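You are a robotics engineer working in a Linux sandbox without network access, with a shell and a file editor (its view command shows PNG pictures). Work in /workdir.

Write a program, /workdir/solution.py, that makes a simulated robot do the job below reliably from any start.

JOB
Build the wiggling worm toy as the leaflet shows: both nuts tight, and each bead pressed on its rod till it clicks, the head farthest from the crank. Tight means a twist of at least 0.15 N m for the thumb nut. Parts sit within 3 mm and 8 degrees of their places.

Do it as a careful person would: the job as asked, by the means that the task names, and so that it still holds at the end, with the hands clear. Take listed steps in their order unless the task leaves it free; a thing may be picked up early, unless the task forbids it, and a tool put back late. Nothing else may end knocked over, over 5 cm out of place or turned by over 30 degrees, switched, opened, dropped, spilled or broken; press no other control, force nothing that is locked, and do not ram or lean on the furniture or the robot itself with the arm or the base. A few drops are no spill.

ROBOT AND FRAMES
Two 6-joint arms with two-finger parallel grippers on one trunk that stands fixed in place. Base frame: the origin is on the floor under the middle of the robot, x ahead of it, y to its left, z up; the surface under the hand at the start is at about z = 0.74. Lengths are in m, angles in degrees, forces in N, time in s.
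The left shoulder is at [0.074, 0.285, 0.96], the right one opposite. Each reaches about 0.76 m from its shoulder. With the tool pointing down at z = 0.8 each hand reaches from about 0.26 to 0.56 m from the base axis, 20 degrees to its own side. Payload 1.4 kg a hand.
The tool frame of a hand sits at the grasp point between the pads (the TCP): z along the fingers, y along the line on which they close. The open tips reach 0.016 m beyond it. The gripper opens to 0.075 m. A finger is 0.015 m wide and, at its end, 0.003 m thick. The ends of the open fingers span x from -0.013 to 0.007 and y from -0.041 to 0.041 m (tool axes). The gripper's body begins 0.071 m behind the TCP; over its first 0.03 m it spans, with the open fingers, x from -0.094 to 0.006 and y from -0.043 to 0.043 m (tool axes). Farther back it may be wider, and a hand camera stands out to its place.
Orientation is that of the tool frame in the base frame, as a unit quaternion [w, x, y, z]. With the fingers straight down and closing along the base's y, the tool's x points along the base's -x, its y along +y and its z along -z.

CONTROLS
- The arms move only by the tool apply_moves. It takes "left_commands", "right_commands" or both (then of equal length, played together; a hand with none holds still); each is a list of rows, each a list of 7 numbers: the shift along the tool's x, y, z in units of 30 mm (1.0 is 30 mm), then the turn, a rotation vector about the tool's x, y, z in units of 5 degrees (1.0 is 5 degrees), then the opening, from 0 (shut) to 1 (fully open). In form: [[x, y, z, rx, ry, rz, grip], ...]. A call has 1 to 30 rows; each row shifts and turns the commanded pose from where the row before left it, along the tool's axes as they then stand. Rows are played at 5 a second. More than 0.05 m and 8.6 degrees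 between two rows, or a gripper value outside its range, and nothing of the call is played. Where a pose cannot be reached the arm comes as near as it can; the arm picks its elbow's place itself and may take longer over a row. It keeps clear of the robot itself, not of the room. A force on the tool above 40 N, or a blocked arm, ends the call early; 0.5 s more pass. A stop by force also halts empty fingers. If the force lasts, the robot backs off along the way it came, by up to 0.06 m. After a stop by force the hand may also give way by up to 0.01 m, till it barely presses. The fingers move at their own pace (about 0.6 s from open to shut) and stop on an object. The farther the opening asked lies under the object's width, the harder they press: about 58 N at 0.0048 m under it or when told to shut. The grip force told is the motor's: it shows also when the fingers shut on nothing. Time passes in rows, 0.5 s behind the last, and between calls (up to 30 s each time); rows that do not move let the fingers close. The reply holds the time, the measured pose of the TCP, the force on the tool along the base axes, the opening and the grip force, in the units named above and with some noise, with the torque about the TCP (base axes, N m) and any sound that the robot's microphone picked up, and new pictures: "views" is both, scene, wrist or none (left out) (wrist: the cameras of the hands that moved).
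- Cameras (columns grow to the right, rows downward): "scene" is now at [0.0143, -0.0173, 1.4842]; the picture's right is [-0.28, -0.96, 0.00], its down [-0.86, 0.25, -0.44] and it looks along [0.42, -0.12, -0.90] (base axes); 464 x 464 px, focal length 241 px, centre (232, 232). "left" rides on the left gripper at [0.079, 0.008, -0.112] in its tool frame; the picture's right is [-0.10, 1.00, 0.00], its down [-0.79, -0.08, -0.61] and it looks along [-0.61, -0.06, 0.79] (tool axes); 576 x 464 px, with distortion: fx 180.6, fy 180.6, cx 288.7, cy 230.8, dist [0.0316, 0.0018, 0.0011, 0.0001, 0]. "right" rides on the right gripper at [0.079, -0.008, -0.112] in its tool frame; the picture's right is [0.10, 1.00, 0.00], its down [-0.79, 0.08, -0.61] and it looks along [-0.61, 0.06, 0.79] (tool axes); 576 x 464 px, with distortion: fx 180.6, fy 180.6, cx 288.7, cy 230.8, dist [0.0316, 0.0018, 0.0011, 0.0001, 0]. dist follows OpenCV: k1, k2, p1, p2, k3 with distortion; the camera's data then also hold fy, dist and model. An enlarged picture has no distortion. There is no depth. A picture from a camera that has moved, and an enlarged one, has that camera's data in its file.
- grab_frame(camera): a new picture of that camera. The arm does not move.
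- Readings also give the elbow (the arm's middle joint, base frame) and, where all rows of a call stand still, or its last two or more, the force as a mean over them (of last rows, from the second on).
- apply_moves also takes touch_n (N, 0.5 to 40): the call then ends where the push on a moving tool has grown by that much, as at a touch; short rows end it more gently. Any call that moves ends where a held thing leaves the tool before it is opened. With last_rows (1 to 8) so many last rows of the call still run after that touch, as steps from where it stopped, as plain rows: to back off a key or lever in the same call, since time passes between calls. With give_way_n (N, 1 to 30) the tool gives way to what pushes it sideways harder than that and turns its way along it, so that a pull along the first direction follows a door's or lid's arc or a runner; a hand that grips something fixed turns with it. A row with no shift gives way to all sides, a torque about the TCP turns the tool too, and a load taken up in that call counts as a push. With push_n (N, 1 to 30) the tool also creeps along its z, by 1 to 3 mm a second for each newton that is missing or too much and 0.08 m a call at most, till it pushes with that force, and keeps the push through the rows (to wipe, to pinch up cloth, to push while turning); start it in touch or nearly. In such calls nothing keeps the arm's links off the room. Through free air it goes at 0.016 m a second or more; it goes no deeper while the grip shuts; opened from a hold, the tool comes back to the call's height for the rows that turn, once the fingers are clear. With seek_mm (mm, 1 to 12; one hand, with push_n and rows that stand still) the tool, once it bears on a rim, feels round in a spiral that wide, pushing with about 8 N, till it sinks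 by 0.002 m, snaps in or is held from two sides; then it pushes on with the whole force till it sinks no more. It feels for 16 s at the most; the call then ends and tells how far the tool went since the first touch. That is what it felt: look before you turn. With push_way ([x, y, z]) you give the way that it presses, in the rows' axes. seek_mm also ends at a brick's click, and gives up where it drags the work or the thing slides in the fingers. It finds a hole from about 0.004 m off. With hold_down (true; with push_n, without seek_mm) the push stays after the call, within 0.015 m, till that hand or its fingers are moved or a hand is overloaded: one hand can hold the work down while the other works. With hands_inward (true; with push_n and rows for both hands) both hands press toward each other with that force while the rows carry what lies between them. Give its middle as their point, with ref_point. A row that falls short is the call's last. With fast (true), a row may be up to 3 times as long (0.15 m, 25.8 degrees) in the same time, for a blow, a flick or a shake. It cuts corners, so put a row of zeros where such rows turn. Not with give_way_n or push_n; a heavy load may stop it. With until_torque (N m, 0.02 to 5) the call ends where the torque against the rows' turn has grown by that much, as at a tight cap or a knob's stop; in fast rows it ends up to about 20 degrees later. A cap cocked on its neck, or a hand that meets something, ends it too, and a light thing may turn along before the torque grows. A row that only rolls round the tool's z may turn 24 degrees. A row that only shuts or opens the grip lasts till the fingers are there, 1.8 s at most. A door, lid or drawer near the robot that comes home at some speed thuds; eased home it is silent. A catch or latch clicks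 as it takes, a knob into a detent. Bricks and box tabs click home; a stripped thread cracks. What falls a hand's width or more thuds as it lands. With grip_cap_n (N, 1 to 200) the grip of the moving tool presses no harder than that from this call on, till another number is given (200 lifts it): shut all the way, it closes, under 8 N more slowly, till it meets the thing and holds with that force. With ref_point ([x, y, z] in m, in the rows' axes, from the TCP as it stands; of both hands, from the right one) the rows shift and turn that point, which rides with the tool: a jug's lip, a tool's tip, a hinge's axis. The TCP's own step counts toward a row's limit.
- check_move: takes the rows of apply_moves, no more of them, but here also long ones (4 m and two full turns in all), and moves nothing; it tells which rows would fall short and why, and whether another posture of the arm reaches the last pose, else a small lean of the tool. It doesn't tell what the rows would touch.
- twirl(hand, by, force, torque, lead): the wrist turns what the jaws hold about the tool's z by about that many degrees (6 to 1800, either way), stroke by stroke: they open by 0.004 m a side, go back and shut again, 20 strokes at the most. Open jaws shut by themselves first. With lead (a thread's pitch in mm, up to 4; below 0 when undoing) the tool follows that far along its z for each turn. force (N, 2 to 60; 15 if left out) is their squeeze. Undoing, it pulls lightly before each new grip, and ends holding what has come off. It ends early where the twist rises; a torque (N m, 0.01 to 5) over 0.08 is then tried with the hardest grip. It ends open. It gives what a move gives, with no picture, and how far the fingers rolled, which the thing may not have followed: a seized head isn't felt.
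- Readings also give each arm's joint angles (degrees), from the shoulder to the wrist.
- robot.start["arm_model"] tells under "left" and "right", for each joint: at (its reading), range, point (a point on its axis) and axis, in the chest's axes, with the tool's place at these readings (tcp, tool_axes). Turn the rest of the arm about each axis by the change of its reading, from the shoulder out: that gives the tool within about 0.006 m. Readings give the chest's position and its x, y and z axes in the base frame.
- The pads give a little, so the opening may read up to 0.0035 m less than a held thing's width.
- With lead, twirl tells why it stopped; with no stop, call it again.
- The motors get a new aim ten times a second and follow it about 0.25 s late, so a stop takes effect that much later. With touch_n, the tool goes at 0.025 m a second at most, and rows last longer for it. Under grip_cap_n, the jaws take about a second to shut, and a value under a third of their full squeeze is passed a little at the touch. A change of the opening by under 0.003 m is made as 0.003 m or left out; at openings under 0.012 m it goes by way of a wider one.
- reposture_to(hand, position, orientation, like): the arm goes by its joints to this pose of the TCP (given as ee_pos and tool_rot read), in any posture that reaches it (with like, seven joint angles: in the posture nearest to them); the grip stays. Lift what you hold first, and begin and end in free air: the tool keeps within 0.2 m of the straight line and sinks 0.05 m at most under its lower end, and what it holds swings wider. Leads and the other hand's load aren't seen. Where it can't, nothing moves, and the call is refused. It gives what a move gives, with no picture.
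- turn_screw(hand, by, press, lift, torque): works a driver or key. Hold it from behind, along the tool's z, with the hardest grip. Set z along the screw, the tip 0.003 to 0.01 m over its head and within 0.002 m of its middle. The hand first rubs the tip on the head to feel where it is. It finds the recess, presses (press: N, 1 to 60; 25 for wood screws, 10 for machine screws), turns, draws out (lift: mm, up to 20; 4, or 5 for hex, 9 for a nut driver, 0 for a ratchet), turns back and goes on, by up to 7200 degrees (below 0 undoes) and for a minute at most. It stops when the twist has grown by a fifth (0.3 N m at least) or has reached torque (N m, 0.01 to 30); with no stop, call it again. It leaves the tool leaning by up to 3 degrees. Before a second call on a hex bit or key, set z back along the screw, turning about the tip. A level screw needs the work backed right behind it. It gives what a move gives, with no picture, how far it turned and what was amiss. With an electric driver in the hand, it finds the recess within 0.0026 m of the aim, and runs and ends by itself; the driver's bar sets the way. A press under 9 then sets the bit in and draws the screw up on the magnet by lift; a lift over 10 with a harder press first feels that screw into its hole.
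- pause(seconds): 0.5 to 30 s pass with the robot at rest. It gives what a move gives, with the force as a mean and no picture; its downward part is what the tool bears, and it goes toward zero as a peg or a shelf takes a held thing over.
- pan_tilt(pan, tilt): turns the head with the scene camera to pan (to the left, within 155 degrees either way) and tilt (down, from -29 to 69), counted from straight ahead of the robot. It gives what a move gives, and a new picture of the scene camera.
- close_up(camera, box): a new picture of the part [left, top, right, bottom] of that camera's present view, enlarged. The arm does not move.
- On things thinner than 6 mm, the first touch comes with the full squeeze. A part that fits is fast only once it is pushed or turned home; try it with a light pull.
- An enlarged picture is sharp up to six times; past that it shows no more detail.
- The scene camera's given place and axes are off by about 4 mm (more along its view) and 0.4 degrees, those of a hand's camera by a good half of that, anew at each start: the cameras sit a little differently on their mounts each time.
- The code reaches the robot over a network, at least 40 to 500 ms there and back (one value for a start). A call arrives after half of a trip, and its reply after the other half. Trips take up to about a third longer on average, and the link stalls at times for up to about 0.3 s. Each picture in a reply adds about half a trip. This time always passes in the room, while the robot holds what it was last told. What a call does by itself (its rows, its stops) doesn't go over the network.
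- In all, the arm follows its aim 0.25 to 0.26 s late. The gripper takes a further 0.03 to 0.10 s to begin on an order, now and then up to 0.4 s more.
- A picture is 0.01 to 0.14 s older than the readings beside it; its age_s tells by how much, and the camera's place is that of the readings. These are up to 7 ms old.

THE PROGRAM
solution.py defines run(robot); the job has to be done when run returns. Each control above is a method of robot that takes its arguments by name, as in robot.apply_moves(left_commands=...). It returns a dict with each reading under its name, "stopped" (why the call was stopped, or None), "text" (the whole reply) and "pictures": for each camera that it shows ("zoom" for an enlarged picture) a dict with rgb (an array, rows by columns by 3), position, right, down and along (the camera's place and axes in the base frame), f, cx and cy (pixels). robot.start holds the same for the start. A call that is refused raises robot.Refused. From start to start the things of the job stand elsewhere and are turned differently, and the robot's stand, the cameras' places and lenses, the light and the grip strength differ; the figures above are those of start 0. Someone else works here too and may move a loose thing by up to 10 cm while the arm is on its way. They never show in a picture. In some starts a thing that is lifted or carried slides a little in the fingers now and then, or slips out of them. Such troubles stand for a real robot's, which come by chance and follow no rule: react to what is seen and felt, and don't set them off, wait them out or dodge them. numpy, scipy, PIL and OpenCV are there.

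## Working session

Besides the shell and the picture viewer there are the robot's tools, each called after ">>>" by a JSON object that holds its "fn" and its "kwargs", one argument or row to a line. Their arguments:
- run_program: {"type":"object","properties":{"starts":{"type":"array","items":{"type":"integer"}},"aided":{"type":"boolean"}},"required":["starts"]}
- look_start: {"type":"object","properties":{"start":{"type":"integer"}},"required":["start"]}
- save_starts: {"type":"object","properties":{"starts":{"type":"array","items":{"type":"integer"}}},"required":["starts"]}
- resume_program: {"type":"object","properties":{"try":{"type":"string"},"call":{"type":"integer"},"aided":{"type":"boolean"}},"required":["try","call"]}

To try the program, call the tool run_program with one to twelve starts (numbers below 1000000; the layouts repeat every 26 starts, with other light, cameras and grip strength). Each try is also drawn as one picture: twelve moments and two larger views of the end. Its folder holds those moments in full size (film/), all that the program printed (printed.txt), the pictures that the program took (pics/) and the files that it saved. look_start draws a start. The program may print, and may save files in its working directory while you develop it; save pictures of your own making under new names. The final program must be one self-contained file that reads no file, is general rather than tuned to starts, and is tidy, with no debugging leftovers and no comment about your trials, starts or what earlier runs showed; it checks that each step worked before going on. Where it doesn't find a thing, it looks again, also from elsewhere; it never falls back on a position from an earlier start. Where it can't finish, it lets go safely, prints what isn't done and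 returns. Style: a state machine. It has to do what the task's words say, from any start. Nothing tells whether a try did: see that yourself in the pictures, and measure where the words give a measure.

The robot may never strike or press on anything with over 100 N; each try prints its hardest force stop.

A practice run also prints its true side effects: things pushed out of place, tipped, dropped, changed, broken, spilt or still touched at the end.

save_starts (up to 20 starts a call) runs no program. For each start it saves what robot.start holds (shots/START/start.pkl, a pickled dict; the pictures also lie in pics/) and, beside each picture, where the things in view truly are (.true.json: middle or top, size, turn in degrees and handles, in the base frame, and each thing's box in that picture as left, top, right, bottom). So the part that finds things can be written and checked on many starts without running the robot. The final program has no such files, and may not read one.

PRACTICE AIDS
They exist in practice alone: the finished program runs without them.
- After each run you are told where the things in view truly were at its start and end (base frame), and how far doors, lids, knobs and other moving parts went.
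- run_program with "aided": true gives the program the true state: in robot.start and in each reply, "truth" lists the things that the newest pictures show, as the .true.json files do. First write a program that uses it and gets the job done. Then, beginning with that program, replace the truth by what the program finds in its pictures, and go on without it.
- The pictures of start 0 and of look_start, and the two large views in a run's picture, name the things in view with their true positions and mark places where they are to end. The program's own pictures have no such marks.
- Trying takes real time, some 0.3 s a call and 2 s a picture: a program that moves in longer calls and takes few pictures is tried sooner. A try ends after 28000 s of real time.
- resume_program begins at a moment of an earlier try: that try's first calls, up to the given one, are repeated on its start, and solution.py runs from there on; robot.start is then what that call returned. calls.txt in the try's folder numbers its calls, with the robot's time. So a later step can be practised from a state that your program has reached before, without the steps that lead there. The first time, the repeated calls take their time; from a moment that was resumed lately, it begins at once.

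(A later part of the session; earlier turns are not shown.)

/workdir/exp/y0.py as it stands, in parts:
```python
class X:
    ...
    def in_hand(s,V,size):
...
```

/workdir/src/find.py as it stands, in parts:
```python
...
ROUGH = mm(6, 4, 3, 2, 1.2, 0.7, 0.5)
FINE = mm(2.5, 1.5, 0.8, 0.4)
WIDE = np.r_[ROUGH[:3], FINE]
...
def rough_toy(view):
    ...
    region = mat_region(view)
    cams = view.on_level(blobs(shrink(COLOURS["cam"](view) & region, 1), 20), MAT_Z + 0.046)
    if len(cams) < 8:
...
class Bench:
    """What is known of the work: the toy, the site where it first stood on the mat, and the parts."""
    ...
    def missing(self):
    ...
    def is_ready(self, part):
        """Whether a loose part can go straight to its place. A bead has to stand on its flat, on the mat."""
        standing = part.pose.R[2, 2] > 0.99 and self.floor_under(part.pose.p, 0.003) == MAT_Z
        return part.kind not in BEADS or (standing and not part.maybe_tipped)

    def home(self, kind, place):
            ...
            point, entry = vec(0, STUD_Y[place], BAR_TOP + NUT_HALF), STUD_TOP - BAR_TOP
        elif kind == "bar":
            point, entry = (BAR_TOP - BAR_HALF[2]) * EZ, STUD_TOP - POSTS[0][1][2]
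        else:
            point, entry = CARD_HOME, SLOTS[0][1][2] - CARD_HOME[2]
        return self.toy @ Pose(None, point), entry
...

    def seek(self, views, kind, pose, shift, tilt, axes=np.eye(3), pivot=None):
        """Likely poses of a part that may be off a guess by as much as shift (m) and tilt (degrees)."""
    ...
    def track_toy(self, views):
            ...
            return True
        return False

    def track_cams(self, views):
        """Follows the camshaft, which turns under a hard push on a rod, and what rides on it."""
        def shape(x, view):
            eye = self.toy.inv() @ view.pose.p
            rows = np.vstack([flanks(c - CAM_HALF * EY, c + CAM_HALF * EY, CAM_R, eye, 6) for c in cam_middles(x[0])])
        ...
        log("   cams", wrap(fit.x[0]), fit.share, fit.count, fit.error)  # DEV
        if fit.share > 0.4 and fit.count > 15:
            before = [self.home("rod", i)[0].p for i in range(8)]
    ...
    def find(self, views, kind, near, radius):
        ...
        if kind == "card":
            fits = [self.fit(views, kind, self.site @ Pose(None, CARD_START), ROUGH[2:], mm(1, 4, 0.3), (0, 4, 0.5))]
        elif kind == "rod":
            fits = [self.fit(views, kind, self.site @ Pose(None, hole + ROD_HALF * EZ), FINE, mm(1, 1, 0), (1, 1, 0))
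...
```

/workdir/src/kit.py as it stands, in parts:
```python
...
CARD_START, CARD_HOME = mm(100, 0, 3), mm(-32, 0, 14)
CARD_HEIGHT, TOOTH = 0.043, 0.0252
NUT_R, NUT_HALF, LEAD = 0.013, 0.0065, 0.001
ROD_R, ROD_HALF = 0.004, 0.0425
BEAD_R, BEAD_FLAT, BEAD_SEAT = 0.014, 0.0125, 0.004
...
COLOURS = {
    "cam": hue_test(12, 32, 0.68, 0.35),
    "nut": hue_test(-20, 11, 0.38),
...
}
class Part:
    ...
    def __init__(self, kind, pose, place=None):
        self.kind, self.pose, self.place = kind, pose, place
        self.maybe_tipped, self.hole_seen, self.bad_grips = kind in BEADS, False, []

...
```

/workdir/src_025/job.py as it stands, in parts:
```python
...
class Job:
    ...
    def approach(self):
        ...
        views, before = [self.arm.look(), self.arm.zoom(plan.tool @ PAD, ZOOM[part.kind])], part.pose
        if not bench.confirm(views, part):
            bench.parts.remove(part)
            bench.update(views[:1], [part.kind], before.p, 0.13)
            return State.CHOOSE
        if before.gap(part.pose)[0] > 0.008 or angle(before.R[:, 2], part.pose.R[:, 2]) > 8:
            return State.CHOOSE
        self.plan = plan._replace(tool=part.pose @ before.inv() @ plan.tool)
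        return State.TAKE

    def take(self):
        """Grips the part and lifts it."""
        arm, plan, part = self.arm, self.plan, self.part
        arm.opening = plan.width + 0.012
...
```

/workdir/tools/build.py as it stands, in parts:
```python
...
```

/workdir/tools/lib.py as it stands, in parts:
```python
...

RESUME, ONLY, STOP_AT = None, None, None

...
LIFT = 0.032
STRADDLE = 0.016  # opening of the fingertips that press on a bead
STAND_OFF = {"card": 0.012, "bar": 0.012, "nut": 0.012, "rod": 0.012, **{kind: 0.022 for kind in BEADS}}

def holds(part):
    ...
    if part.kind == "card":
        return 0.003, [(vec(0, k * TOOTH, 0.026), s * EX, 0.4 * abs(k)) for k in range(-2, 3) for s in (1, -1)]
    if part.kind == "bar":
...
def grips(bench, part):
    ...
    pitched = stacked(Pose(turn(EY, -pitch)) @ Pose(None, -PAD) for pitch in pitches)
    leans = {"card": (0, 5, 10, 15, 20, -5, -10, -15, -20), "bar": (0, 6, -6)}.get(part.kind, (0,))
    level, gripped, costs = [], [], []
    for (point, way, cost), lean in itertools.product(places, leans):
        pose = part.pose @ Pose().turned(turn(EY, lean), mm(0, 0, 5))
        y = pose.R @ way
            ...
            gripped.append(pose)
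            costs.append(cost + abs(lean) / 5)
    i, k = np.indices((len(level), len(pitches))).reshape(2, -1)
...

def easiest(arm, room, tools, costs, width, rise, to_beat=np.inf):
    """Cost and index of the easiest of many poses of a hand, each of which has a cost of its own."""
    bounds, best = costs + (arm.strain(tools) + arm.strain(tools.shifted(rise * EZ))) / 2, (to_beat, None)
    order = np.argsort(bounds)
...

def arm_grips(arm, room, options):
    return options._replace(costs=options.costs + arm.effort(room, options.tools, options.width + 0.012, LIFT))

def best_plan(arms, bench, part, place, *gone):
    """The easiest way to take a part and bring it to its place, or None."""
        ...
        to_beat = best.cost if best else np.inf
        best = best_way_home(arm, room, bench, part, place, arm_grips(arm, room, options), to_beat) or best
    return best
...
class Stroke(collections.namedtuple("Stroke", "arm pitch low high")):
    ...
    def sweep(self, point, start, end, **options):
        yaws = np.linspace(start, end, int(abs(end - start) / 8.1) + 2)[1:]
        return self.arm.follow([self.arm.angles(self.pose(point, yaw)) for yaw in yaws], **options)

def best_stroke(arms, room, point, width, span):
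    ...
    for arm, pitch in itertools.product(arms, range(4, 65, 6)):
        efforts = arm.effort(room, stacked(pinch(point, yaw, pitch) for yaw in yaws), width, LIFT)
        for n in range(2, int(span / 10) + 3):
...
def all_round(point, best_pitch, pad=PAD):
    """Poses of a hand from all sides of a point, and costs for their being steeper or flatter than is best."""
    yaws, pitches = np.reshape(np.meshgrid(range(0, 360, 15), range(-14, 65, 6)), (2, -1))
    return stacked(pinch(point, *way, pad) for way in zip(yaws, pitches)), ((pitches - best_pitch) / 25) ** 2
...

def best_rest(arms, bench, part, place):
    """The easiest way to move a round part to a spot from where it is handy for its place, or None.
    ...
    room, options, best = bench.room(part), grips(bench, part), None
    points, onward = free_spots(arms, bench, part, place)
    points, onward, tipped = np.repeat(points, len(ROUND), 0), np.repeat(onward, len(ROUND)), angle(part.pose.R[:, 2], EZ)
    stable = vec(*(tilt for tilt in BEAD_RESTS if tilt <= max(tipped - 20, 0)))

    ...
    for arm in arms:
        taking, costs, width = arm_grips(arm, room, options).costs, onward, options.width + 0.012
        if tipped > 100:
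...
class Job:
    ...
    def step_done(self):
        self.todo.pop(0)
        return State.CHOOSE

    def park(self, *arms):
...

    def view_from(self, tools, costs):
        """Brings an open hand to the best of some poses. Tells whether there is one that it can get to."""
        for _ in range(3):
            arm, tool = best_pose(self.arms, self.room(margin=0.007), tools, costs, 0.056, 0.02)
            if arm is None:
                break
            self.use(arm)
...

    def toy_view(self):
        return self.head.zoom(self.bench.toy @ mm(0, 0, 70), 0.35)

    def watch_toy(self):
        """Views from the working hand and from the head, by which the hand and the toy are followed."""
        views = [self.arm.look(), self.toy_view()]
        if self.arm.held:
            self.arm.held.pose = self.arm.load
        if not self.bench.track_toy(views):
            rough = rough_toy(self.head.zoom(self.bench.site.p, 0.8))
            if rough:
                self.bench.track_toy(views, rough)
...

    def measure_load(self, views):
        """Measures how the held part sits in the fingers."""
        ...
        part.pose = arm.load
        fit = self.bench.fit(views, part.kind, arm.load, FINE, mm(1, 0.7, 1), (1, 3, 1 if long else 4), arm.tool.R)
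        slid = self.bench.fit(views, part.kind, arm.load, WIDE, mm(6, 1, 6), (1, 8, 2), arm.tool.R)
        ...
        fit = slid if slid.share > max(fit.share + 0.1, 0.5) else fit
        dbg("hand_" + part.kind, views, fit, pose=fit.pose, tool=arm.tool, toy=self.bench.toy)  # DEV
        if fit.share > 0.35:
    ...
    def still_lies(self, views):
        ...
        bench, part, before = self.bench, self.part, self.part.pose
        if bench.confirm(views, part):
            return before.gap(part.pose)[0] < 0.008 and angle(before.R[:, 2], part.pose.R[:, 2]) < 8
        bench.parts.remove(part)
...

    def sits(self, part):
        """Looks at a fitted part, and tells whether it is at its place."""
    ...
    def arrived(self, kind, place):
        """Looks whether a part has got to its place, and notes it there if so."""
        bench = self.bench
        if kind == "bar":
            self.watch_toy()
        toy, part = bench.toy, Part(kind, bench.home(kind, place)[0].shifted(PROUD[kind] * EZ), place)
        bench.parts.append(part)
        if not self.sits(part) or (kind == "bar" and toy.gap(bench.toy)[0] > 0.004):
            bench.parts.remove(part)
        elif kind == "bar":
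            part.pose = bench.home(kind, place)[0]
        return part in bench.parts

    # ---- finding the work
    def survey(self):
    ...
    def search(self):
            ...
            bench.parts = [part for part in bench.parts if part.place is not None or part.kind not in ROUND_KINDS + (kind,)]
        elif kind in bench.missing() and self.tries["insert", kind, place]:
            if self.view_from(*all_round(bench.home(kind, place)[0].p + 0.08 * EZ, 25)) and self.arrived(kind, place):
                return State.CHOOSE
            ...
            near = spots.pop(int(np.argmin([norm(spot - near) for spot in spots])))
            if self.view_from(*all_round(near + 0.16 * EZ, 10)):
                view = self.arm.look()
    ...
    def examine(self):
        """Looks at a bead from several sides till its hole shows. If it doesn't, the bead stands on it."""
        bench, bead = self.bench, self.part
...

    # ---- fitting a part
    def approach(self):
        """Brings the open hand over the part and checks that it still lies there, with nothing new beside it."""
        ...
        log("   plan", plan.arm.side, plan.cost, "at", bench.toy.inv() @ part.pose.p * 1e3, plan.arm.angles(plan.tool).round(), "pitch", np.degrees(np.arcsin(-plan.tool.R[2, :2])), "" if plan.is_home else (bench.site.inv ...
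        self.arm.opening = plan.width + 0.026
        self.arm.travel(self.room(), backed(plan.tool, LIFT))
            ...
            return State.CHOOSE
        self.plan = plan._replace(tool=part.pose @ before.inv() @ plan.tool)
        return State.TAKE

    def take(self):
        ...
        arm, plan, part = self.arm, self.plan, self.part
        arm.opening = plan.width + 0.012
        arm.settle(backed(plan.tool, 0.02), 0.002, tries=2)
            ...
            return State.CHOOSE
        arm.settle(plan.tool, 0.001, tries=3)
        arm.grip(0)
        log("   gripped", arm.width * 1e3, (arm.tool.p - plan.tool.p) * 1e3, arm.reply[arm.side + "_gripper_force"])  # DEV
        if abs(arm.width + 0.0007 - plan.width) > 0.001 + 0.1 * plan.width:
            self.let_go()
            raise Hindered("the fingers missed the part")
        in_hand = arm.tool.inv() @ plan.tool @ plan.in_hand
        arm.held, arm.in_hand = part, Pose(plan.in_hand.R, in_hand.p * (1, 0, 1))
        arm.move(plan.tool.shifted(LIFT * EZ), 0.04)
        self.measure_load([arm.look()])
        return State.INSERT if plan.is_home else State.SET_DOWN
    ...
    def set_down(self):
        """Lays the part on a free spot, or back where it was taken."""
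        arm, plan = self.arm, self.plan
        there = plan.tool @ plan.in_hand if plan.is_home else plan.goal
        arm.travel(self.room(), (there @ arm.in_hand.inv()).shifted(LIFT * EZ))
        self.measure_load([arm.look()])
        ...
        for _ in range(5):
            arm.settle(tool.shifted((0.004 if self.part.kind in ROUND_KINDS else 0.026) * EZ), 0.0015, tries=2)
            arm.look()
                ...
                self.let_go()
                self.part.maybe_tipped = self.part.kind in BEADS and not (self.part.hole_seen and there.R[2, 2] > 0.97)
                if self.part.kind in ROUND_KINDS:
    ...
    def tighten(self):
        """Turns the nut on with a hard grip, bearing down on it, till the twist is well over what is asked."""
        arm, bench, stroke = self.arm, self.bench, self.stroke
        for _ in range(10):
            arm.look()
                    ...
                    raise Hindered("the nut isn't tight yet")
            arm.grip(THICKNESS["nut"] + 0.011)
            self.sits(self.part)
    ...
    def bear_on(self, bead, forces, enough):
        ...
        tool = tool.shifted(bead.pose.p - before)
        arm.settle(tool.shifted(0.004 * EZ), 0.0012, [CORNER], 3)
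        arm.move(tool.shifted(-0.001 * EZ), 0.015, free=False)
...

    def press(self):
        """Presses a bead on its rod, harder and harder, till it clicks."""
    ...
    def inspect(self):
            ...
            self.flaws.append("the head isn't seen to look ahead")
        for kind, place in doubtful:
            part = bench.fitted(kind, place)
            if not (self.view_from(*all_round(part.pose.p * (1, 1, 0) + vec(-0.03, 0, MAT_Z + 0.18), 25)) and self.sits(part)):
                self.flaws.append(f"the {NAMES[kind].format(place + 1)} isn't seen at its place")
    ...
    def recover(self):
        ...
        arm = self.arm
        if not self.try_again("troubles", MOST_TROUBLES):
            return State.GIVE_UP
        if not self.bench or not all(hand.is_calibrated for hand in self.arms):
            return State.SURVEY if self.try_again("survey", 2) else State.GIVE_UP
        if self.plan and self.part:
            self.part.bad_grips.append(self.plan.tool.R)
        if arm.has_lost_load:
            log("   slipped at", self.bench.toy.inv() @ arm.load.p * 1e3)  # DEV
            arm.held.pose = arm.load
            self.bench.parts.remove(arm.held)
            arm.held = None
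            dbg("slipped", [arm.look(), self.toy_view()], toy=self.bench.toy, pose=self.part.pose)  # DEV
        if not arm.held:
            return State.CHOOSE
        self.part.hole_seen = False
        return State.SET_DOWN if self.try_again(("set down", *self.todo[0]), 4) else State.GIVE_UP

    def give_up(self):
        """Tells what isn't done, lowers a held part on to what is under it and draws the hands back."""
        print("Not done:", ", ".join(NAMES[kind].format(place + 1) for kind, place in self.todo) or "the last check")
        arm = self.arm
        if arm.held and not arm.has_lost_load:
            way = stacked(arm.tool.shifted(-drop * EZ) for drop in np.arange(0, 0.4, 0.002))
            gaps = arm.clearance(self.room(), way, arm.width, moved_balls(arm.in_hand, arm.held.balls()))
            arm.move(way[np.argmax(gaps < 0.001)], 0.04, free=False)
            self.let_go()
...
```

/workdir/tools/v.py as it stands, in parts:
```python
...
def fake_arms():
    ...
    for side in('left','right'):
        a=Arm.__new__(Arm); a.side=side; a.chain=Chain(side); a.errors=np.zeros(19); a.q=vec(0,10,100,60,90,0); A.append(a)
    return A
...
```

```bash
cd /workdir/tools; cat > e1.py <<'EOF'
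from ed import *
sub('kit','hue_test(12, 32, 0.68, 0.35)','hue_test(12, 32, 0.68, 0.15)')
sub('find','''COLOURS["cam"](view) & region, 1)''','''COLOURS["cam"](view) & (view.val > 0.35) & region, 1)''')
sub('kit','''CARD_HEIGHT, TOOTH = 0.043, 0.0252
''','''CARD_HEIGHT, TOOTH = 0.043, 0.0252
CARD_PLAY = 14  # degrees by which the card can lean in its holder
''')
sub('find','''        """Whether a loose part can go straight to its place. A bead has to stand on its flat, on the mat."""
        standing = part.pose.R[2, 2] > 0.99 and self.floor_under(part.pose.p, 0.003) == MAT_Z
        return part.kind not in BEADS or (standing and not part.maybe_tipped)
''','''        """Whether a loose part can go straight to its place. A bead has to stand on its flat, on level ground."""
        level = self.floor_under(part.pose.p, 0.003) == self.floor_under(part.pose.p, -0.008)
        return part.kind not in BEADS or (level and part.pose.R[2, 2] > 0.99 and not part.maybe_tipped)
''')
sub('find','''        if fit.share > 0.4 and fit.count > 15:''','''        if fit.share > 0.55 and fit.count > 15:''')
sub('find','''            fits = [self.fit(views, kind, self.site @ Pose(None, CARD_START), ROUGH[2:], mm(1, 4, 0.3), (0, 4, 0.5))]
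''','''            start = self.site @ Pose(None, CARD_START)
            guesses = [start, *self.seek(views, kind, start, mm(1, 60, 0), (0, CARD_PLAY, 0))]
            fits = [max((self.fit(views, kind, guess, ROUGH[2:], mm(1, 4, 0.3), (0, 4, 0.5)) for guess in guesses),
                        key=lambda f: f.share)]
''')
sub('find','''    def seek(self''','''    def shows(self, view, part):
        """Whether a view would show most of a part."""
        points = part.pose @ part.balls()[:, :3] + 0.004 * EZ
        return np.mean(self.in_sight(view, points, part) & view.inside(view.project(points), 10)) > 0.5

    def seek(self''')
# ---- plan
sub('plan','''STRADDLE = 0.016  # opening of the fingertips that press on a bead
''','''STRADDLE, CRADLE = 0.02, mm(0.75, 0, 25.8)  # opening of fingertips that press on a bead, and its middle in the tool's axes
''')
sub('plan','''0.4 * abs(k)) for k in range(-2, 3)''','''0.4 * abs(k)) for k in range(-3, 4)''')
sub('plan','''    leans = {"card": (0, 5, 10, 15, 20, -5, -10, -15, -20), "bar": (0, 6, -6)}.get(part.kind, (0,))
''','''    leans = {"card": range(-20, 21, 2), "bar": (0, 6, -6)}.get(part.kind, (0,))
    slant = angle(part.pose.R[:, 0], EZ) - 90 if part.kind == "card" else 0
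''')
sub('plan','turned(turn(EY, lean), mm(0, 0, 5))','turned(turn(EY, lean - slant), mm(0, 0, 5))')
sub('plan','costs.append(cost + abs(lean) / 5)','costs.append(cost + abs(lean) / 5 + max(abs(lean) - CARD_PLAY, 0) / 2)')
sub('plan','arm.strain(tools.shifted(rise * EZ))','arm.strain(backed(tools, rise))')
between('plan','''def arm_grips''','''def best_plan''','''def arm_grips(arm, room, bench, part, options):
    """The grips with what they cost an arm, which has to get to them and to see the part before it takes it."""
    costs = options.costs + arm.effort(room, options.tools, options.width + 0.012, LIFT)
    live = np.isfinite(costs)
    eyes = backed(options.tools[live], LIFT) @ arm.mount.p
    costs[live] += 4 * bench.hidden_share(part.pose @ BULK[part.kind][0], eyes, part)
    return options._replace(costs=costs)


''')
sub('plan','''        best = best_way_home(arm, room, bench, part, place, arm_grips(arm, room, options), to_beat) or best''',
'''        taking = arm_grips(arm, room, bench, part, options)
        best = best_way_home(arm, room, bench, part, place, taking, to_beat) or best''')
sub('plan','''arm.effort(room, stacked(pinch(point, yaw, pitch) for yaw in yaws), width, LIFT)''','''arm.effort(room, pinch(point, yaws, pitch), width, LIFT)''')
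sub('plan','''self.arm.follow([self.arm.angles(self.pose(point, yaw)) for yaw in yaws], **options)''','''self.arm.follow(self.arm.angles(self.pose(point, yaws)), **options)''')
between('plan','''    yaws, pitches = np.reshape(np.meshgrid''','''def best_rest''','''    yaws, pitches = combinations(range(0, 360, 15), range(-14, 65, 6))
    return pinch(point, yaws, pitches, pad), ((pitches - best_pitch) / 25) ** 2


def presses(point):
    """Poses of a hand whose fingertips' ends lie level on a bead at a point, like two rails, and their costs."""
    yaws, pitches, leans = combinations(range(0, 360, 15), (-3, 0, 3, 6), range(-32, 33, 4))
    return Pose(tool_axes(yaws, pitches, leans), point) @ Pose(None, -CRADLE), (pitches / 4) ** 2 + (leans / 18) ** 2


def free_spots(bench, part):
    """Free spots of the mat for a round part's middle."""
    spots = bench.site @ stacked(Pose(None, mm(x, y, 0)) for x in range(-155, 86, 60) for y in range(-290, 161, 50))
    berth = np.vstack([np.c_[ring(0.012 * EZ, EZ, r, 12)[:, :3], [0.01] * 12] for r in (0.012, 0.032)])
    free = bench.room(part).clearance(moved_balls(spots, berth)) > 0.001
    return spots.p[free] + (NUT_HALF if part.kind == "nut" else BEAD_FLAT) * EZ


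def nearest_rest(arm, bench, R):
    """The easiest pose in which to lay a held round part on a free spot, tilted as R is; or None."""
    goals = stacked(Pose(spin @ R, point) for point in free_spots(bench, arm.held) for spin in ROUND)
    tool = best_pose([arm], bench.room(arm.held), goals @ arm.in_hand.inv(), 0.0, arm.width + 0.012, LIFT)[1]
    return tool and tool @ arm.in_hand


''')
sub('plan','''    points, onward = free_spots(arms, bench, part, place)
    points, onward, tipped = np.repeat(points, len(ROUND), 0), np.repeat(onward, len(ROUND)), angle(part.pose.R[:, 2], EZ)
''','''    points, tipped = free_spots(bench, part), angle(part.pose.R[:, 2], EZ)
    plans = [best_plan(arms, bench, Part(part.kind, Pose(None, point)), place, part) for point in points]
    points, onward = np.repeat(points, len(ROUND), 0), np.repeat([plan.cost if plan else 10 for plan in plans], len(ROUND))
''')
sub('plan','arm_grips(arm, room, options).costs','arm_grips(arm, room, bench, part, options).costs')
# ---- job
between('job','''    def view_from(self''','''        for _ in range(3):
            arm, tool = best_pose(self.arms, self.room(margin''','''    def view_from(self, point, tools, costs):
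        """Brings an open hand to the best of some poses to see a point from. Tells whether it can get to one."""
        costs = costs + 8 * self.bench.hidden_share(point, tools @ self.arm.mount.p)
''')
sub('job','''    def toy_view(self):
        return self.head.zoom(self.bench.toy @ mm(0, 0, 70), 0.35)
''','''    def view_place(self, kind, place):
        point = self.bench.home(kind, place)[0].p * (1, 1, 0) + (MAT_Z + 0.14) * EZ
        return self.view_from(point, *all_round(point + mm(-30, 0, 40), 25))

    def toy_view(self):
        view = self.head.zoom(self.bench.toy @ mm(0, 0, 70), 0.35)
        self.head.follow_mat(view)
        return view
''')
between('job','''        views = [self.arm.look(), self.toy_view()]
        if self.arm.held:''','''    def measure_load''','''        views = [self.toy_view(), self.arm.look()][::-1]
        if self.arm.held:
            self.arm.held.pose = self.arm.load
        if not self.bench.track_toy(views):
            raise Hindered("the toy isn't seen where it was")
        return views

''')
between('job','''        fit = self.bench.fit(views, part.kind, arm.load, FINE''','''        dbg("hand_"''','''        in_pads = dict(axes=arm.tool.R, pivot=arm.tool @ PAD if long else None)
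        fit = self.bench.fit(views, part.kind, arm.load, FINE, mm(1, 0.7, 1), (1, 3, 1 if long else 4), **in_pads)
        guesses = [arm.load]
        if fit.share < 0.7:
            guesses += self.bench.seek(views, part.kind, arm.load, mm(12, 1, 12), (0, 15, 0), **in_pads)
        slid = max((self.bench.fit(views, part.kind, guess, reaches, mm(6, 1, 6), (1, 8, 2), **in_pads)
                    for guess, reaches in zip(guesses, (WIDE, FINE, FINE))), key=lambda f: f.share)
        log("   in hand", fit.x[:3] * 1e3, np.degrees(fit.x[3:6]) if len(fit.x) > 4 else "", fit.x[-1], fit.share, fit.count, slid.share)  # DEV
        fit = slid if slid.share > max(fit.share + 0.06, 0.5) else fit
''')
between('job','''        if bench.confirm(views, part):
            return before.gap''','''    def sits''','''        if not bench.confirm(views, part):
            views = [views[0], self.head.zoom(before.p, 0.34)]
            if not bench.confirm(views[1:], part):
                if not any(bench.shows(view, part) for view in views):
                    raise Hindered("the part is hidden")
                bench.parts.remove(part)
                bench.update(views[:1], [part.kind], before.p, 0.13)
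                bench.empty_spots += [before.p] * (part.kind in ROUND_KINDS)
                return False
        return before.gap(part.pose)[0] < 0.008 and angle(before.R[:, 2], part.pose.R[:, 2]) < 8

''')
sub('job','''        elif kind == "bar":
            part.pose = bench.home(kind, place)[0]
        return part in bench.parts
''','''            return False
        if kind == "bar":
            part.pose = bench.home(kind, place)[0]
        self.part = part
        return True
''')
sub('job','''        bench.parts.append(part)
        if not self.sits(part) or (kind == "bar" and toy.gap(bench.toy)[0] > 0.004):
            bench.parts.remove(part)
            return False
        if kind == "bar":
            part.pose = bench.home(kind, place)[0]
        self.part = part
''','''        if not self.sits(part):
            return False
        if kind == "bar":
            part.pose = bench.home(kind, place)[0]
        bench.parts.append(part)
        self.part = part
''')
sub('job','''        if kind == "bar":
            self.watch_toy()
        toy, part = bench.toy, Part(kind,''','''        part = Part(kind,''')
sub('job','''        elif kind in bench.missing() and self.tries["insert", kind, place]:
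            if self.view_from(*all_round(bench.home(kind, place)[0].p + 0.08 * EZ, 25)) and self.arrived(kind, place):''',
'''        elif kind in bench.missing() and self.tries["insert", kind, place] and not bench.fitted(kind, place):
            if self.view_place(kind, place) and self.arrived(kind, place):''')
sub('job','self.view_from(*all_round(near + 0.16 * EZ, 10))','self.view_from(near, *all_round(near + 0.16 * EZ, 10))')
sub('job','''self.view_from(*all_round(part.pose.p * (1, 1, 0) + vec(-0.03, 0, MAT_Z + 0.18), 25)) and self.sits(part)''','self.view_place(kind, place) and self.sits(bench.fitted(kind, place))')
sub('job','''        for kind, place in doubtful:
            part = bench.fitted(kind, place)
''','''        for kind, place in doubtful:
''')
between('job','''        """Looks at a bead from several sides''','''    # ---- fitting a part''','''        """Looks at a bead from several sides till its hole shows, or its low middle tells that it stands on its flat."""
        bench, bead = self.bench, self.part
        tools, costs = all_round(bead.pose.p + 0.01 * EZ, 36, mm(-22, 0, 44))
        eyes = tools @ self.arm.mount.p - bead.pose.p
        eyes /= np.linalg.norm(eyes, axis=1, keepdims=True)
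        expected = [-bead.pose.R[:, 2]] * 200 if bead.pose.R[2, 2] < 0.7 else []
        unseen, pose, close, height = np.vstack([spread_ways(300)[40:]] + expected), None, [], BEAD_FLAT
        for _ in range(4):
            news = np.sum(eyes @ unseen.T > 0.35, 1)
            if not self.view_from(bead.pose.p, tools, np.where(news > 5, 0.3 * costs - 5 * news / (news.max() + 1), np.inf)):
                break
            views = [self.arm.look(), self.arm.zoom(bead.pose.p, ZOOM[bead.kind])]
            fit = bench.fit(views[1:], bead.kind, bead.pose, WIDE, 0.004)
            if fit.share < 0.42 and not self.still_lies(views):
                return State.CHOOSE
            dbg("examine", views[1], fit, pose=fit.pose, toy=bench.toy)  # DEV
            pose, unseen = pose_by_hole(views[1], fit.pose.p), unseen[~shown(views[1], bead.pose.p, unseen, 0.35)]
            if views[0].located:
                close.append(views[1])
            if len(close) > 1:
                middle = bench.fit(close, bead.kind, bead.pose, WIDE, 0.004).pose.p
                height = middle[2] - bench.floor_under(middle)
            if pose or height < BEAD_FLAT:
                break
        if pose is None:
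            pose = Pose(swing(-EZ, unseen.sum(0)) if height > BEAD_FLAT + 0.0003 else None)
        bead.pose, bead.maybe_tipped = Pose(pose.R, bead.pose.p), False
        log("   tilt", angle(bead.pose.R[:, 2], EZ), "unseen", len(unseen), "height", height * 1e3, truth_near(bead.pose.p))  # DEV
        return State.CHOOSE

''')
sub('job','''    def approach(self):''','''    def gape(self):
        """The opening that just clears the chosen part. The card may stand aslant between the fingers."""
        aslant = abs(self.plan.tool.R[:, 1] @ self.part.pose.R[:, 2]) if self.part.kind == "card" else 0
        return self.plan.width + 2 * CARD_HEIGHT * aslant

    def approach(self):''')
sub('job','self.arm.opening = plan.width + 0.026','self.arm.opening = min(self.gape() + 0.026, JAWS)')
sub('job','''        self.plan = plan._replace(tool=part.pose @ before.inv() @ plan.tool)
''','''        moved = Pose(None, part.pose.p - before.p) if part.kind == "card" else part.pose @ before.inv()
        self.plan = plan._replace(tool=moved @ plan.tool)
''')
sub('job','arm.opening = plan.width + 0.012','arm.opening = self.gape() + 0.012')
sub('job','''        arm.settle(plan.tool, 0.001, tries=3)
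        arm.grip(0)
''','''        if not arm.settle(plan.tool, 0.001, tries=3):
            arm.move(backed(plan.tool, LIFT))
            raise Hindered("something is in the fingers' way")
        arm.grip(0, 15 if part.kind == "card" else 200)
''')
sub('job','''            self.let_go()
            raise Hindered("the fingers missed the part")''','''            raise Hindered("the fingers missed the part")''')
sub('job','''        arm.move(plan.tool.shifted(LIFT * EZ), 0.04)
''','''        arm.move(backed(plan.tool, LIFT), 0.04)
        if part.kind == "card":
            arm.grip(0)
''')
between('job','''        """Lays the part on a free spot, or back''','''        arm.travel(self.room(), (there @''','''        """Lays the part where the plan has it."""
        arm, there = self.arm, self.plan.goal
''')
sub('job','(there @ arm.in_hand.inv()).shifted(LIFT * EZ))','backed(there @ arm.in_hand.inv(), LIFT))')
sub('job','arm.settle(tool.shifted((0.004 if self.part.kind in ROUND_KINDS else 0.026) * EZ), 0.0015, tries=2)','arm.settle(backed(tool, 0.004 if self.part.kind in ROUND_KINDS else 0.026), 0.0015, tries=2)')
between('job','''                self.part.maybe_tipped = self.part.kind in BEADS and not''','''                return State.CHOOSE
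        raise Hindered("the part can't be set down")''','''                self.part.maybe_tipped, self.part.bad_grips = self.part.kind in BEADS, self.part.bad_grips[-2:]
                self.part.pose.p[2], self.tries["set down"] = there.p[2], 0
''')
sub('kit','self.maybe_tipped, self.hole_seen, self.bad_grips = kind in BEADS, False, []','self.maybe_tipped, self.bad_grips = kind in BEADS, []')
between('job','''        arm, bench, stroke = self.arm, self.bench, self.stroke
        for _ in range(10):''','''            arm.grip(THICKNESS["nut"] + 0.011)''','''        arm, bench, stroke, twists = self.arm, self.bench, self.stroke, [0.0, 0.0]
        for _ in range(10):
            arm.look()
            arm.settle(stroke.pose(self.nut_grip(), stroke.high))
            arm.grip(0)
            self.watch_toy()
            yaw, first = stroke.high, heading(bench.toy)
            while yaw > stroke.low:
                yaw -= 7 if len(twists) > 4 and max(twists[-3:]) < 0.12 else 3
                arm.push([stroke.pose(self.nut_grip(), yaw)], 4.0, wait=5)
                twists.append((arm.moment + np.cross(arm.tool.p - self.nut_grip(), arm.force))[2])
                most = np.mean(sorted(twists)[-2:])
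                dragged = not bench.track_toy([self.toy_view()]) or wrap(first - heading(bench.toy)) > 1.0
                log("   twist", yaw, twists[-1], "dragged", wrap(first - heading(bench.toy)), "width", arm.width * 1e3, "hand", heading(arm.tool), arm.force, arm.reply[arm.side + "_gripper_force"], "true", truth_now(arm, self.nut_grip()))  # DEV
                if most > 0.3 or dragged:
                    self.let_go()
                    if self.sits(self.part) and most > 0.24 and self.slack() < 0.0015:
                        return self.step_done()
                    raise Hindered("the nut isn't tight yet")
''')
between('job','''        bench = self.bench
        crown =''','''        if arm is None:
            raise Hindered("no hand can press''','''        arm, tool = best_pose(self.arms, self.room(bead), *presses(bead.pose.p), STRADDLE, 0.02)
''')
between('job','''        arm.settle(tool.shifted(0.004 * EZ), 0.0012, [CORNER], 3)''','''    def press(self)''','''        arm.settle(tool.shifted(0.003 * EZ), 0.001, [CRADLE], 3)
        arm.move(tool.shifted(-0.001 * EZ), 0.015, free=False)
        for force in forces:
            arm.push([tool.shifted((arm.tool.p - tool.p) * EZ)] * 2, force, CRADLE, 1)
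            off = arm.tool @ CRADLE - tool @ CRADLE
            if enough() or norm(off[:2]) > 0.009 or off[2] < -0.018:
                break
        log("   pressed", force, tool.R.T @ off * 1e3, arm.force, arm.width * 1e3, arm.sounds)  # DEV
        arm.push([tool.shifted((arm.tool.p - tool.p) * EZ)] * 4, 0, CRADLE, 1)
        arm.move(tool.shifted(0.02 * EZ), 0.04)
        self.bench.track_cams(self.watch_toy())
        return self.sits(bead)

''')
sub('job','''        bench.track_toy(views)
        doubtful''','''        bench.track_toy(views)
        bench.track_cams(views)
        doubtful''')
between('job','''        if not self.try_again("troubles", MOST_TROUBLES):''','''    def give_up''','''        if not self.bench or not all(hand.is_calibrated for hand in self.arms):
            return State.SURVEY if self.try_again("survey", 2) else State.GIVE_UP
        if self.plan and self.part:
            self.part.bad_grips.append(self.plan.tool.R)
        if arm.has_lost_load:
            log("   slipped at", self.bench.toy.inv() @ arm.load.p * 1e3)  # DEV
            arm.held.pose = arm.load
            self.bench.parts.remove(arm.held)
            arm.held = None
            dbg("slipped", [arm.look(), self.toy_view()], toy=self.bench.toy, pose=self.part.pose)  # DEV
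        if arm.held:
            spot = arm.held.kind in ROUND_KINDS and nearest_rest(arm, self.bench, self.plan.goal.R)
            self.plan = self.plan._replace(goal=spot or self.plan.tool @ self.plan.in_hand)
            return State.SET_DOWN if self.try_again("set down", 4) else State.GIVE_UP
        if not self.try_again("troubles", MOST_TROUBLES):
            return State.GIVE_UP
        if arm.opening == 0:
            self.let_go()
        self.park(*self.arms)
        self.bench.track_toy([self.toy_view()])
        return State.CHOOSE

''')
sub('dev','''RESUME, ONLY''','''def truth_now(arm, p):
    if not _LOG["truth"]:
        return None
    return truth_near(p)[2]


RESUME, ONLY''')
sub('plan','''def easiest(arm, room, tools, costs, width, rise, to_beat=np.inf):''','''def easiest(arm, room, tools, costs, width, rise, to_beat=np.inf):''')
EOF
python3 e1.py && cd .. && python3 tools/build.py lib && python3 tools/names.py; sed -i 's/a.q=vec(0,10,100,60,90,0); A/a.q=vec(0,10,100,60,90,0); a.mount=Pose(None,(.079,0,-.112)); A/' tools/v.py; grep -n "def \|^[A-Z]" tools/d.py | head; python3 -c "
import pickle;S=pickle.load(open('/workdir/tools/sites.pkl','rb'));print(type(S),list(S.items())[:2] if isinstance(S,dict) else S[:2])"; ls shots | tr '\n' ' '; grep -h "NO ROUTE" runs/027_*/log.txt
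```

```text
2465 lines
undefined set()
unused ['persistent_load', '__matmul__', 'tighten', 'give_up', 'approach', 'choose', '__getattr__', '__getitem__', 'release', 'screw', 'set_down', 'calibrate', 'persistent_id', '__call__', 'recover']
4:def load(r): return pickle.load(open(f'/workdir/runs/{r}/data.pkl','rb'))
5:def mont(ims,cols,sc=1,out='/workdir/v/a.png',labels=None):
13:def draw(view,fit=None,pts=None,sc=2,crop=None):
15:    def dot(p,c): cv2.circle(im,tuple(int(round(x)) for x in np.clip((np.array(p)+.5)*sc*8-4,-1e5,1e5)),10,c,-1,cv2.LINE_AA,3)
<class 'list'> [(0, (array([[-0.17294683, -0.88374146,  0.4348453 ],
       [-0.984907  ,  0.15826735, -0.07006887],
       [-0.00689905, -0.44040037, -0.89777498]]), array([ 0.01774677, -0.01715392,  1.48245163])), (array([[ 0.99999872, -0.0016025 ,  0.        ],
       [ 0.0016025 ,  0.99999872,  0.        ],
       [ 0.        ,  0.        ,  1.        ]]), array([ 0.35653955, -0.07083255,  0.749     ]))), (1, (array([[-0.21544216, -0.79945465,  0.5607646 ],
       [-0.97651452,  0.1775645 , -0.12202559],
       [-0.00201796, -0.57388423, -0.81893395]]), array([ 0.02698673, -0.01751446,  1.49058159])), (array([[ 0.99997959,  0.00638977,  0.        ],
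       [-0.00638977,  0.99997959,  0.        ],
       [ 0.        ,  0.        ,  1.        ]]), array([ 0.50693409, -0.11648677,  0.749     ])))]
0 1 10 11 12 13 14 15 16 17 18 19 2 20 21 22 23 24 25 3 4 5 6 7 8 9 [816 1109]    NO ROUTE right [ 0.39 -0.32  0.8 ] [ 0.41 -0.15  0.94]
[851 1149]    NO ROUTE right [ 0.39 -0.32  0.8 ] [ 0.41 -0.16  0.94]
[1021 1429]    NO ROUTE right [ 0.39 -0.32  0.8 ] [ 0.41 -0.15  0.94]
```

```bash
cd /workdir/tools; cat > t.py <<'EOF'
from v import *
import time
lib.log=lambda *a:None
run='027_start66'
for n in (816,851,1021):
    c=max(k for k in [int(os.path.basename(f)[:-4]) for f in glob.glob(f'/workdir/runs/{run}/ck/*.pkl')] if k<n)
    for sight in (0,1):
        job=ck(run,c); b=job.bench
        if not sight: b.hidden_share=lambda p,e,o=None:0
        t=time.time(); s=job.choose(); t=time.time()-t
        p=job.plan; a=p.arm; 
        r0=a.route(job.room(),backed(p.tool,LIFT))
        a.q=a.angles(backed(p.tool,LIFT)); a.held,a.in_hand,a.width=job.part,p.in_hand,.027; job.arm=a
        T=Fitting(a,b,job.todo[0][1],p.goal).above(.022) if p.is_home else backed(p.goal@p.in_hand.inv(),LIFT)
        t2=time.time(); r=a.route(job.room(),T)
        print(n,c,s,round(t,2),describe(p),b.toy.inv()@job.part.pose.p*1e3,a.q.round(),a.angles(T).round(),r0 is not None,None if r is None else len(r),round(time.time()-t2,1))
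EOF
python3 t.py
```

```text
816 802 State.APPROACH 0.16 r2.1/-8 [ -17.   -206.62   12.5 ] [-15.  27. 115.  38.  81.  74.] [ 31.  31.  76.  76.  96. -59.] True 40 1.7
816 802 State.APPROACH 0.15 r2.3/40 [ -17.   -206.62   12.5 ] [-18.  25. 121.  35.  49. -94.] [ 28.  -2. 121.  22. 107.  21.] True 32 1.5
851 837 State.APPROACH 0.19 r2.4/40 [ -14.64 -207.07   12.5 ] [-18.  26. 120.  36.  50. -95.] [ 28.  -1. 121.  22. 107.  21.] True 32 1.4
851 837 State.APPROACH 0.14 r2.4/40 [ -14.64 -207.07   12.5 ] [-18.  26. 120.  36.  50. -95.] [ 28.  -1. 121.  22. 107.  21.] True 32 1.4
1021 1008 State.APPROACH 0.16 r2.1/-8 [ -16.41 -206.41   12.5 ] [-15.  28. 115.  38.  82.  73.] [ 32.  31.  76.  76.  96. -60.] True 40 2.0
1021 1008 State.APPROACH 0.15 r2.3/40 [ -16.41 -206.41   12.5 ] [-18.  25. 120.  36.  49. -95.] [ 28.  -2. 121.  22. 107.  21.] True 32 1.4
```

```bash
cd /workdir/tools; cat > t.py <<'EOF'
from v import *
import time
lib.log=lambda *a:None
rng=np.random.default_rng(0)
for cx,cy in [(.46,-.063),(.51,.037),(.51,-.113),(.56,-.013),(.56,-.113),(.61,-.113),(.61,-.063),(.61,.037),(.61,.087),(.66,-.063),(.66,-.013),(.665,-.013)]:
    A=fake_arms()
    for a in A: a.errors[6:12]=rng.normal(0,2,6)
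    b=Bench(Pose(None,(cx-.1,cy,MAT_Z))); out=[]
    for lean in (-10,12):
        card=Part('card',b.site@Pose(None,CARD_START)@Pose().turned(turn(EY,lean),mm(0,0,5))); b.parts=[card]
        t=time.time(); p=best_plan(A,b,card,0); t=time.time()-t
        out.append(describe(p)+(f"k{(p.in_hand.inv()@PAD)[1]/TOOTH:.0f}" if p else ''))
    b.parts=[]
    for kind,place in STEPS:
        part=Part(kind,b.home(kind,place)[0],place); b.parts.append(part)
        if kind in BEADS:
            t2=time.time(); a,T=best_pose(A,b.room(part),*presses(part.pose.p),STRADDLE,.02); t2=time.time()-t2
            out.append('-' if a is None else f"{a.side[0]}{heading(T):.0f}/{np.degrees(np.arcsin(-T.R[2,0])):.0f}/{np.degrees(np.arcsin(-T.R[2,1])):.0f}")
    print(cx,cy,*out,round(t,2),round(t2,2))
EOF
python3 t.py
```

```text
0.46 -0.063 r1.8/16k-0 r1.8/16k-0 l180/-0/4 r180/-0/-4 r180/-0/-4 r180/-0/-0 r180/-0/-8 r180/-0/-0 r180/-0/-0 l180/-0/4 0.97 0.04
0.51 0.037 l1.9/22k-0 l1.9/22k-0 l180/-0/4 l-165/0/4 r165/0/-8 r180/-0/-4 l180/-0/-0 l-165/0/8 r180/-0/-4 l180/-0/4 0.55 0.04
0.51 -0.113 r2.0/16k-0 r2.0/16k-0 r165/0/-4 r180/-0/-4 r180/-0/-0 r180/-0/-0 r180/-0/-4 r180/-0/-0 r180/-0/-0 r165/0/-8 0.9 0.07
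0.56 -0.013 r3.4/34k-1 r3.4/34k-1 l-150/0/8 l-150/0/12 r150/-0/-8 r165/0/-8 l-120/0/4 r-90/0/12 r150/-0/-8 l-165/0/8 0.35 0.04
0.56 -0.113 r2.4/22k0 r2.4/22k0 r150/-0/-8 r165/0/-8 r165/0/-4 r180/-0/-4 r165/0/-8 r-105/0/4 r180/-0/-4 l-150/0/12 0.4 0.07
0.61 -0.113 r4.6/22l10k0 r4.6/22l10k0 r135/0/-16 r135/-0/-12 r135/-0/-12 r135/0/-8 r135/-0/-12 r-90/0/12 r120/0/-8 r135/0/-16 0.21 0.06
0.61 -0.063 r4.9/34l8k-1 r4.9/34l8k-1 l-135/0/16 r135/-0/-12 r135/-0/-12 r135/0/-8 r120/0/-12 r-90/0/12 r120/0/-8 l-120/0/12 0.19 0.03
0.61 0.037 l5.2/34l10k1 l5.2/34l10k1 l-150/0/12 l-135/-0/12 r135/0/-16 r135/-0/-12 l-105/0/8 l-120/0/12 r120/0/-12 l-135/-0/8 0.19 0.09
0.61 0.087 l4.8/28l8k1 l4.8/28l8k1 l-135/-0/8 l-135/-0/12 l-120/0/12 r135/0/-16 l90/-0/-8 l-135/-0/12 l-120/0/12 l-135/-0/8 0.19 0.04
0.66 -0.063 r9.1/34l16k-3 r9.1/34l16k-3 l-120/0/20 r105/0/-16 r120/0/-16 r120/0/-12 r120/0/-20 r105/0/-16 r105/-0/-12 l-105/-0/16 0.07 0.03
0.66 -0.013 r9.8/34l18k-3 r9.8/34l18k-3 l-120/0/16 l-120/0/20 r120/0/-16 r120/0/-16 l-105/-0/16 r105/0/-16 r120/0/-16 l-120/0/16 0.07 0.03
0.665 -0.013 r11.1/34l20k-3 r11.1/34l20k-3 l-105/-0/16 l-105/-0/20 r105/0/-16 r120/0/-16 l-105/-0/16 r105/0/-20 r120/0/-16 l-120/0/16 0.07 0.04
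```

```bash
cd /workdir; grep -h "   pressed" runs/027_*/log.txt | cut -d']' -f2- | cut -c12-80
```

```text
 16 [ 0.33  0.17 -5.05] [-1.4 -1.1 14.3] snap
 12 [-4.91  3.43 -5.6 ] [-0.8  0.1 13.3] snap
 12 [  3.67   1.13 -32.06] [5.5 2.7 2.2] 
 10 [-2.59 -1.69 -3.88] [-0.3  0.   9.5] snap
 10 [  0.73  -1.07 -22.03] [-1.  -1.5  0.4] 
 10 [-2.86  2.13 -3.49] [ 0.6 -0.5 10.4] snap
 16 [ 1.37  2.43 -6.39] [-0.7 -0.7 13.2] snap
 16 [ -7.33  -3.97 -10.49] [-0.7 -1.  16.5] snap
 12 [-1.33 -1.78 -6.01] [-3.5 -2.4  9.7] snap
 16 [-4.5   1.07 -7.68] [-3.2 -0.1 14.4] snap
 12 [ -2.5    3.04 -11.25] [-1.2 -0.2  9.4] snap
 14 [-0.59 -0.18 -7.99] [ 2.   2.2 13.2] snap
 16 [ 2.62  0.93 -6.29] [-2.6 -0.2 13.5] snap
 14 [-0.56 -0.22 -5.86] [-1.6  1.6 14. ] snap
 10 [-0.28 -0.02 -5.02] [ 1.1 -1.4 10.9] snap
 10 [ 1.24 -0.42 -3.69] [-0.2 -0.2  9.6] snap
 12 [-1.78  0.52 -5.52] [ 0.3  0.3 12.3] snap
 10 [-1.24 -0.83 -5.43] [ 1.6  0.3 10. ] snap
 10 [  2.1    0.06 -10.76] [-1.5 -1.3  3.4] snap
 10 [ 0.05 -0.73 -4.79] [-0.1  0.8 10.1] snap
 10 [-1.42 -1.15 -4.37] [ 1.5 -0.7  8.4] snap
 12 [-1.68 -0.9  -4.82] [-2.7 -0.5 10.6] snap
 14 [ 3.2   1.74 -8.01] [ 2.1  0.9 12.1] snap
 12 [ 0.3   0.08 -5.72] [-1.1 -0.4 11.6] snap
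 10 [ 1.41  0.91 -4.32] [0. 0. 9.] snap
 14 [ 0.38  0.12 -6.58] [-4.2 -2.3 11. ] snap
```

```bash
cd /workdir/tools; cat > e1.py <<'EOF'
from ed import *
between('job','''        for force in forces:
            arm.push([tool.shifted((arm.tool.p''','''            if enough() or''','''        lead = 0 * EZ
        for force in forces:
            arm.push([tool.shifted((arm.tool.p - tool.p) * EZ + lead)] * 2, force, CRADLE, 1)
            off = arm.tool @ CRADLE - tool @ CRADLE
            lead = np.clip(lead - 0.5 * off, -0.003, 0.003) * (1, 1, 0)
''')
EOF
python3 e1.py && cd .. && python3 tools/build.py dev && cp -r src src_028
```

```text
2467 lines
```

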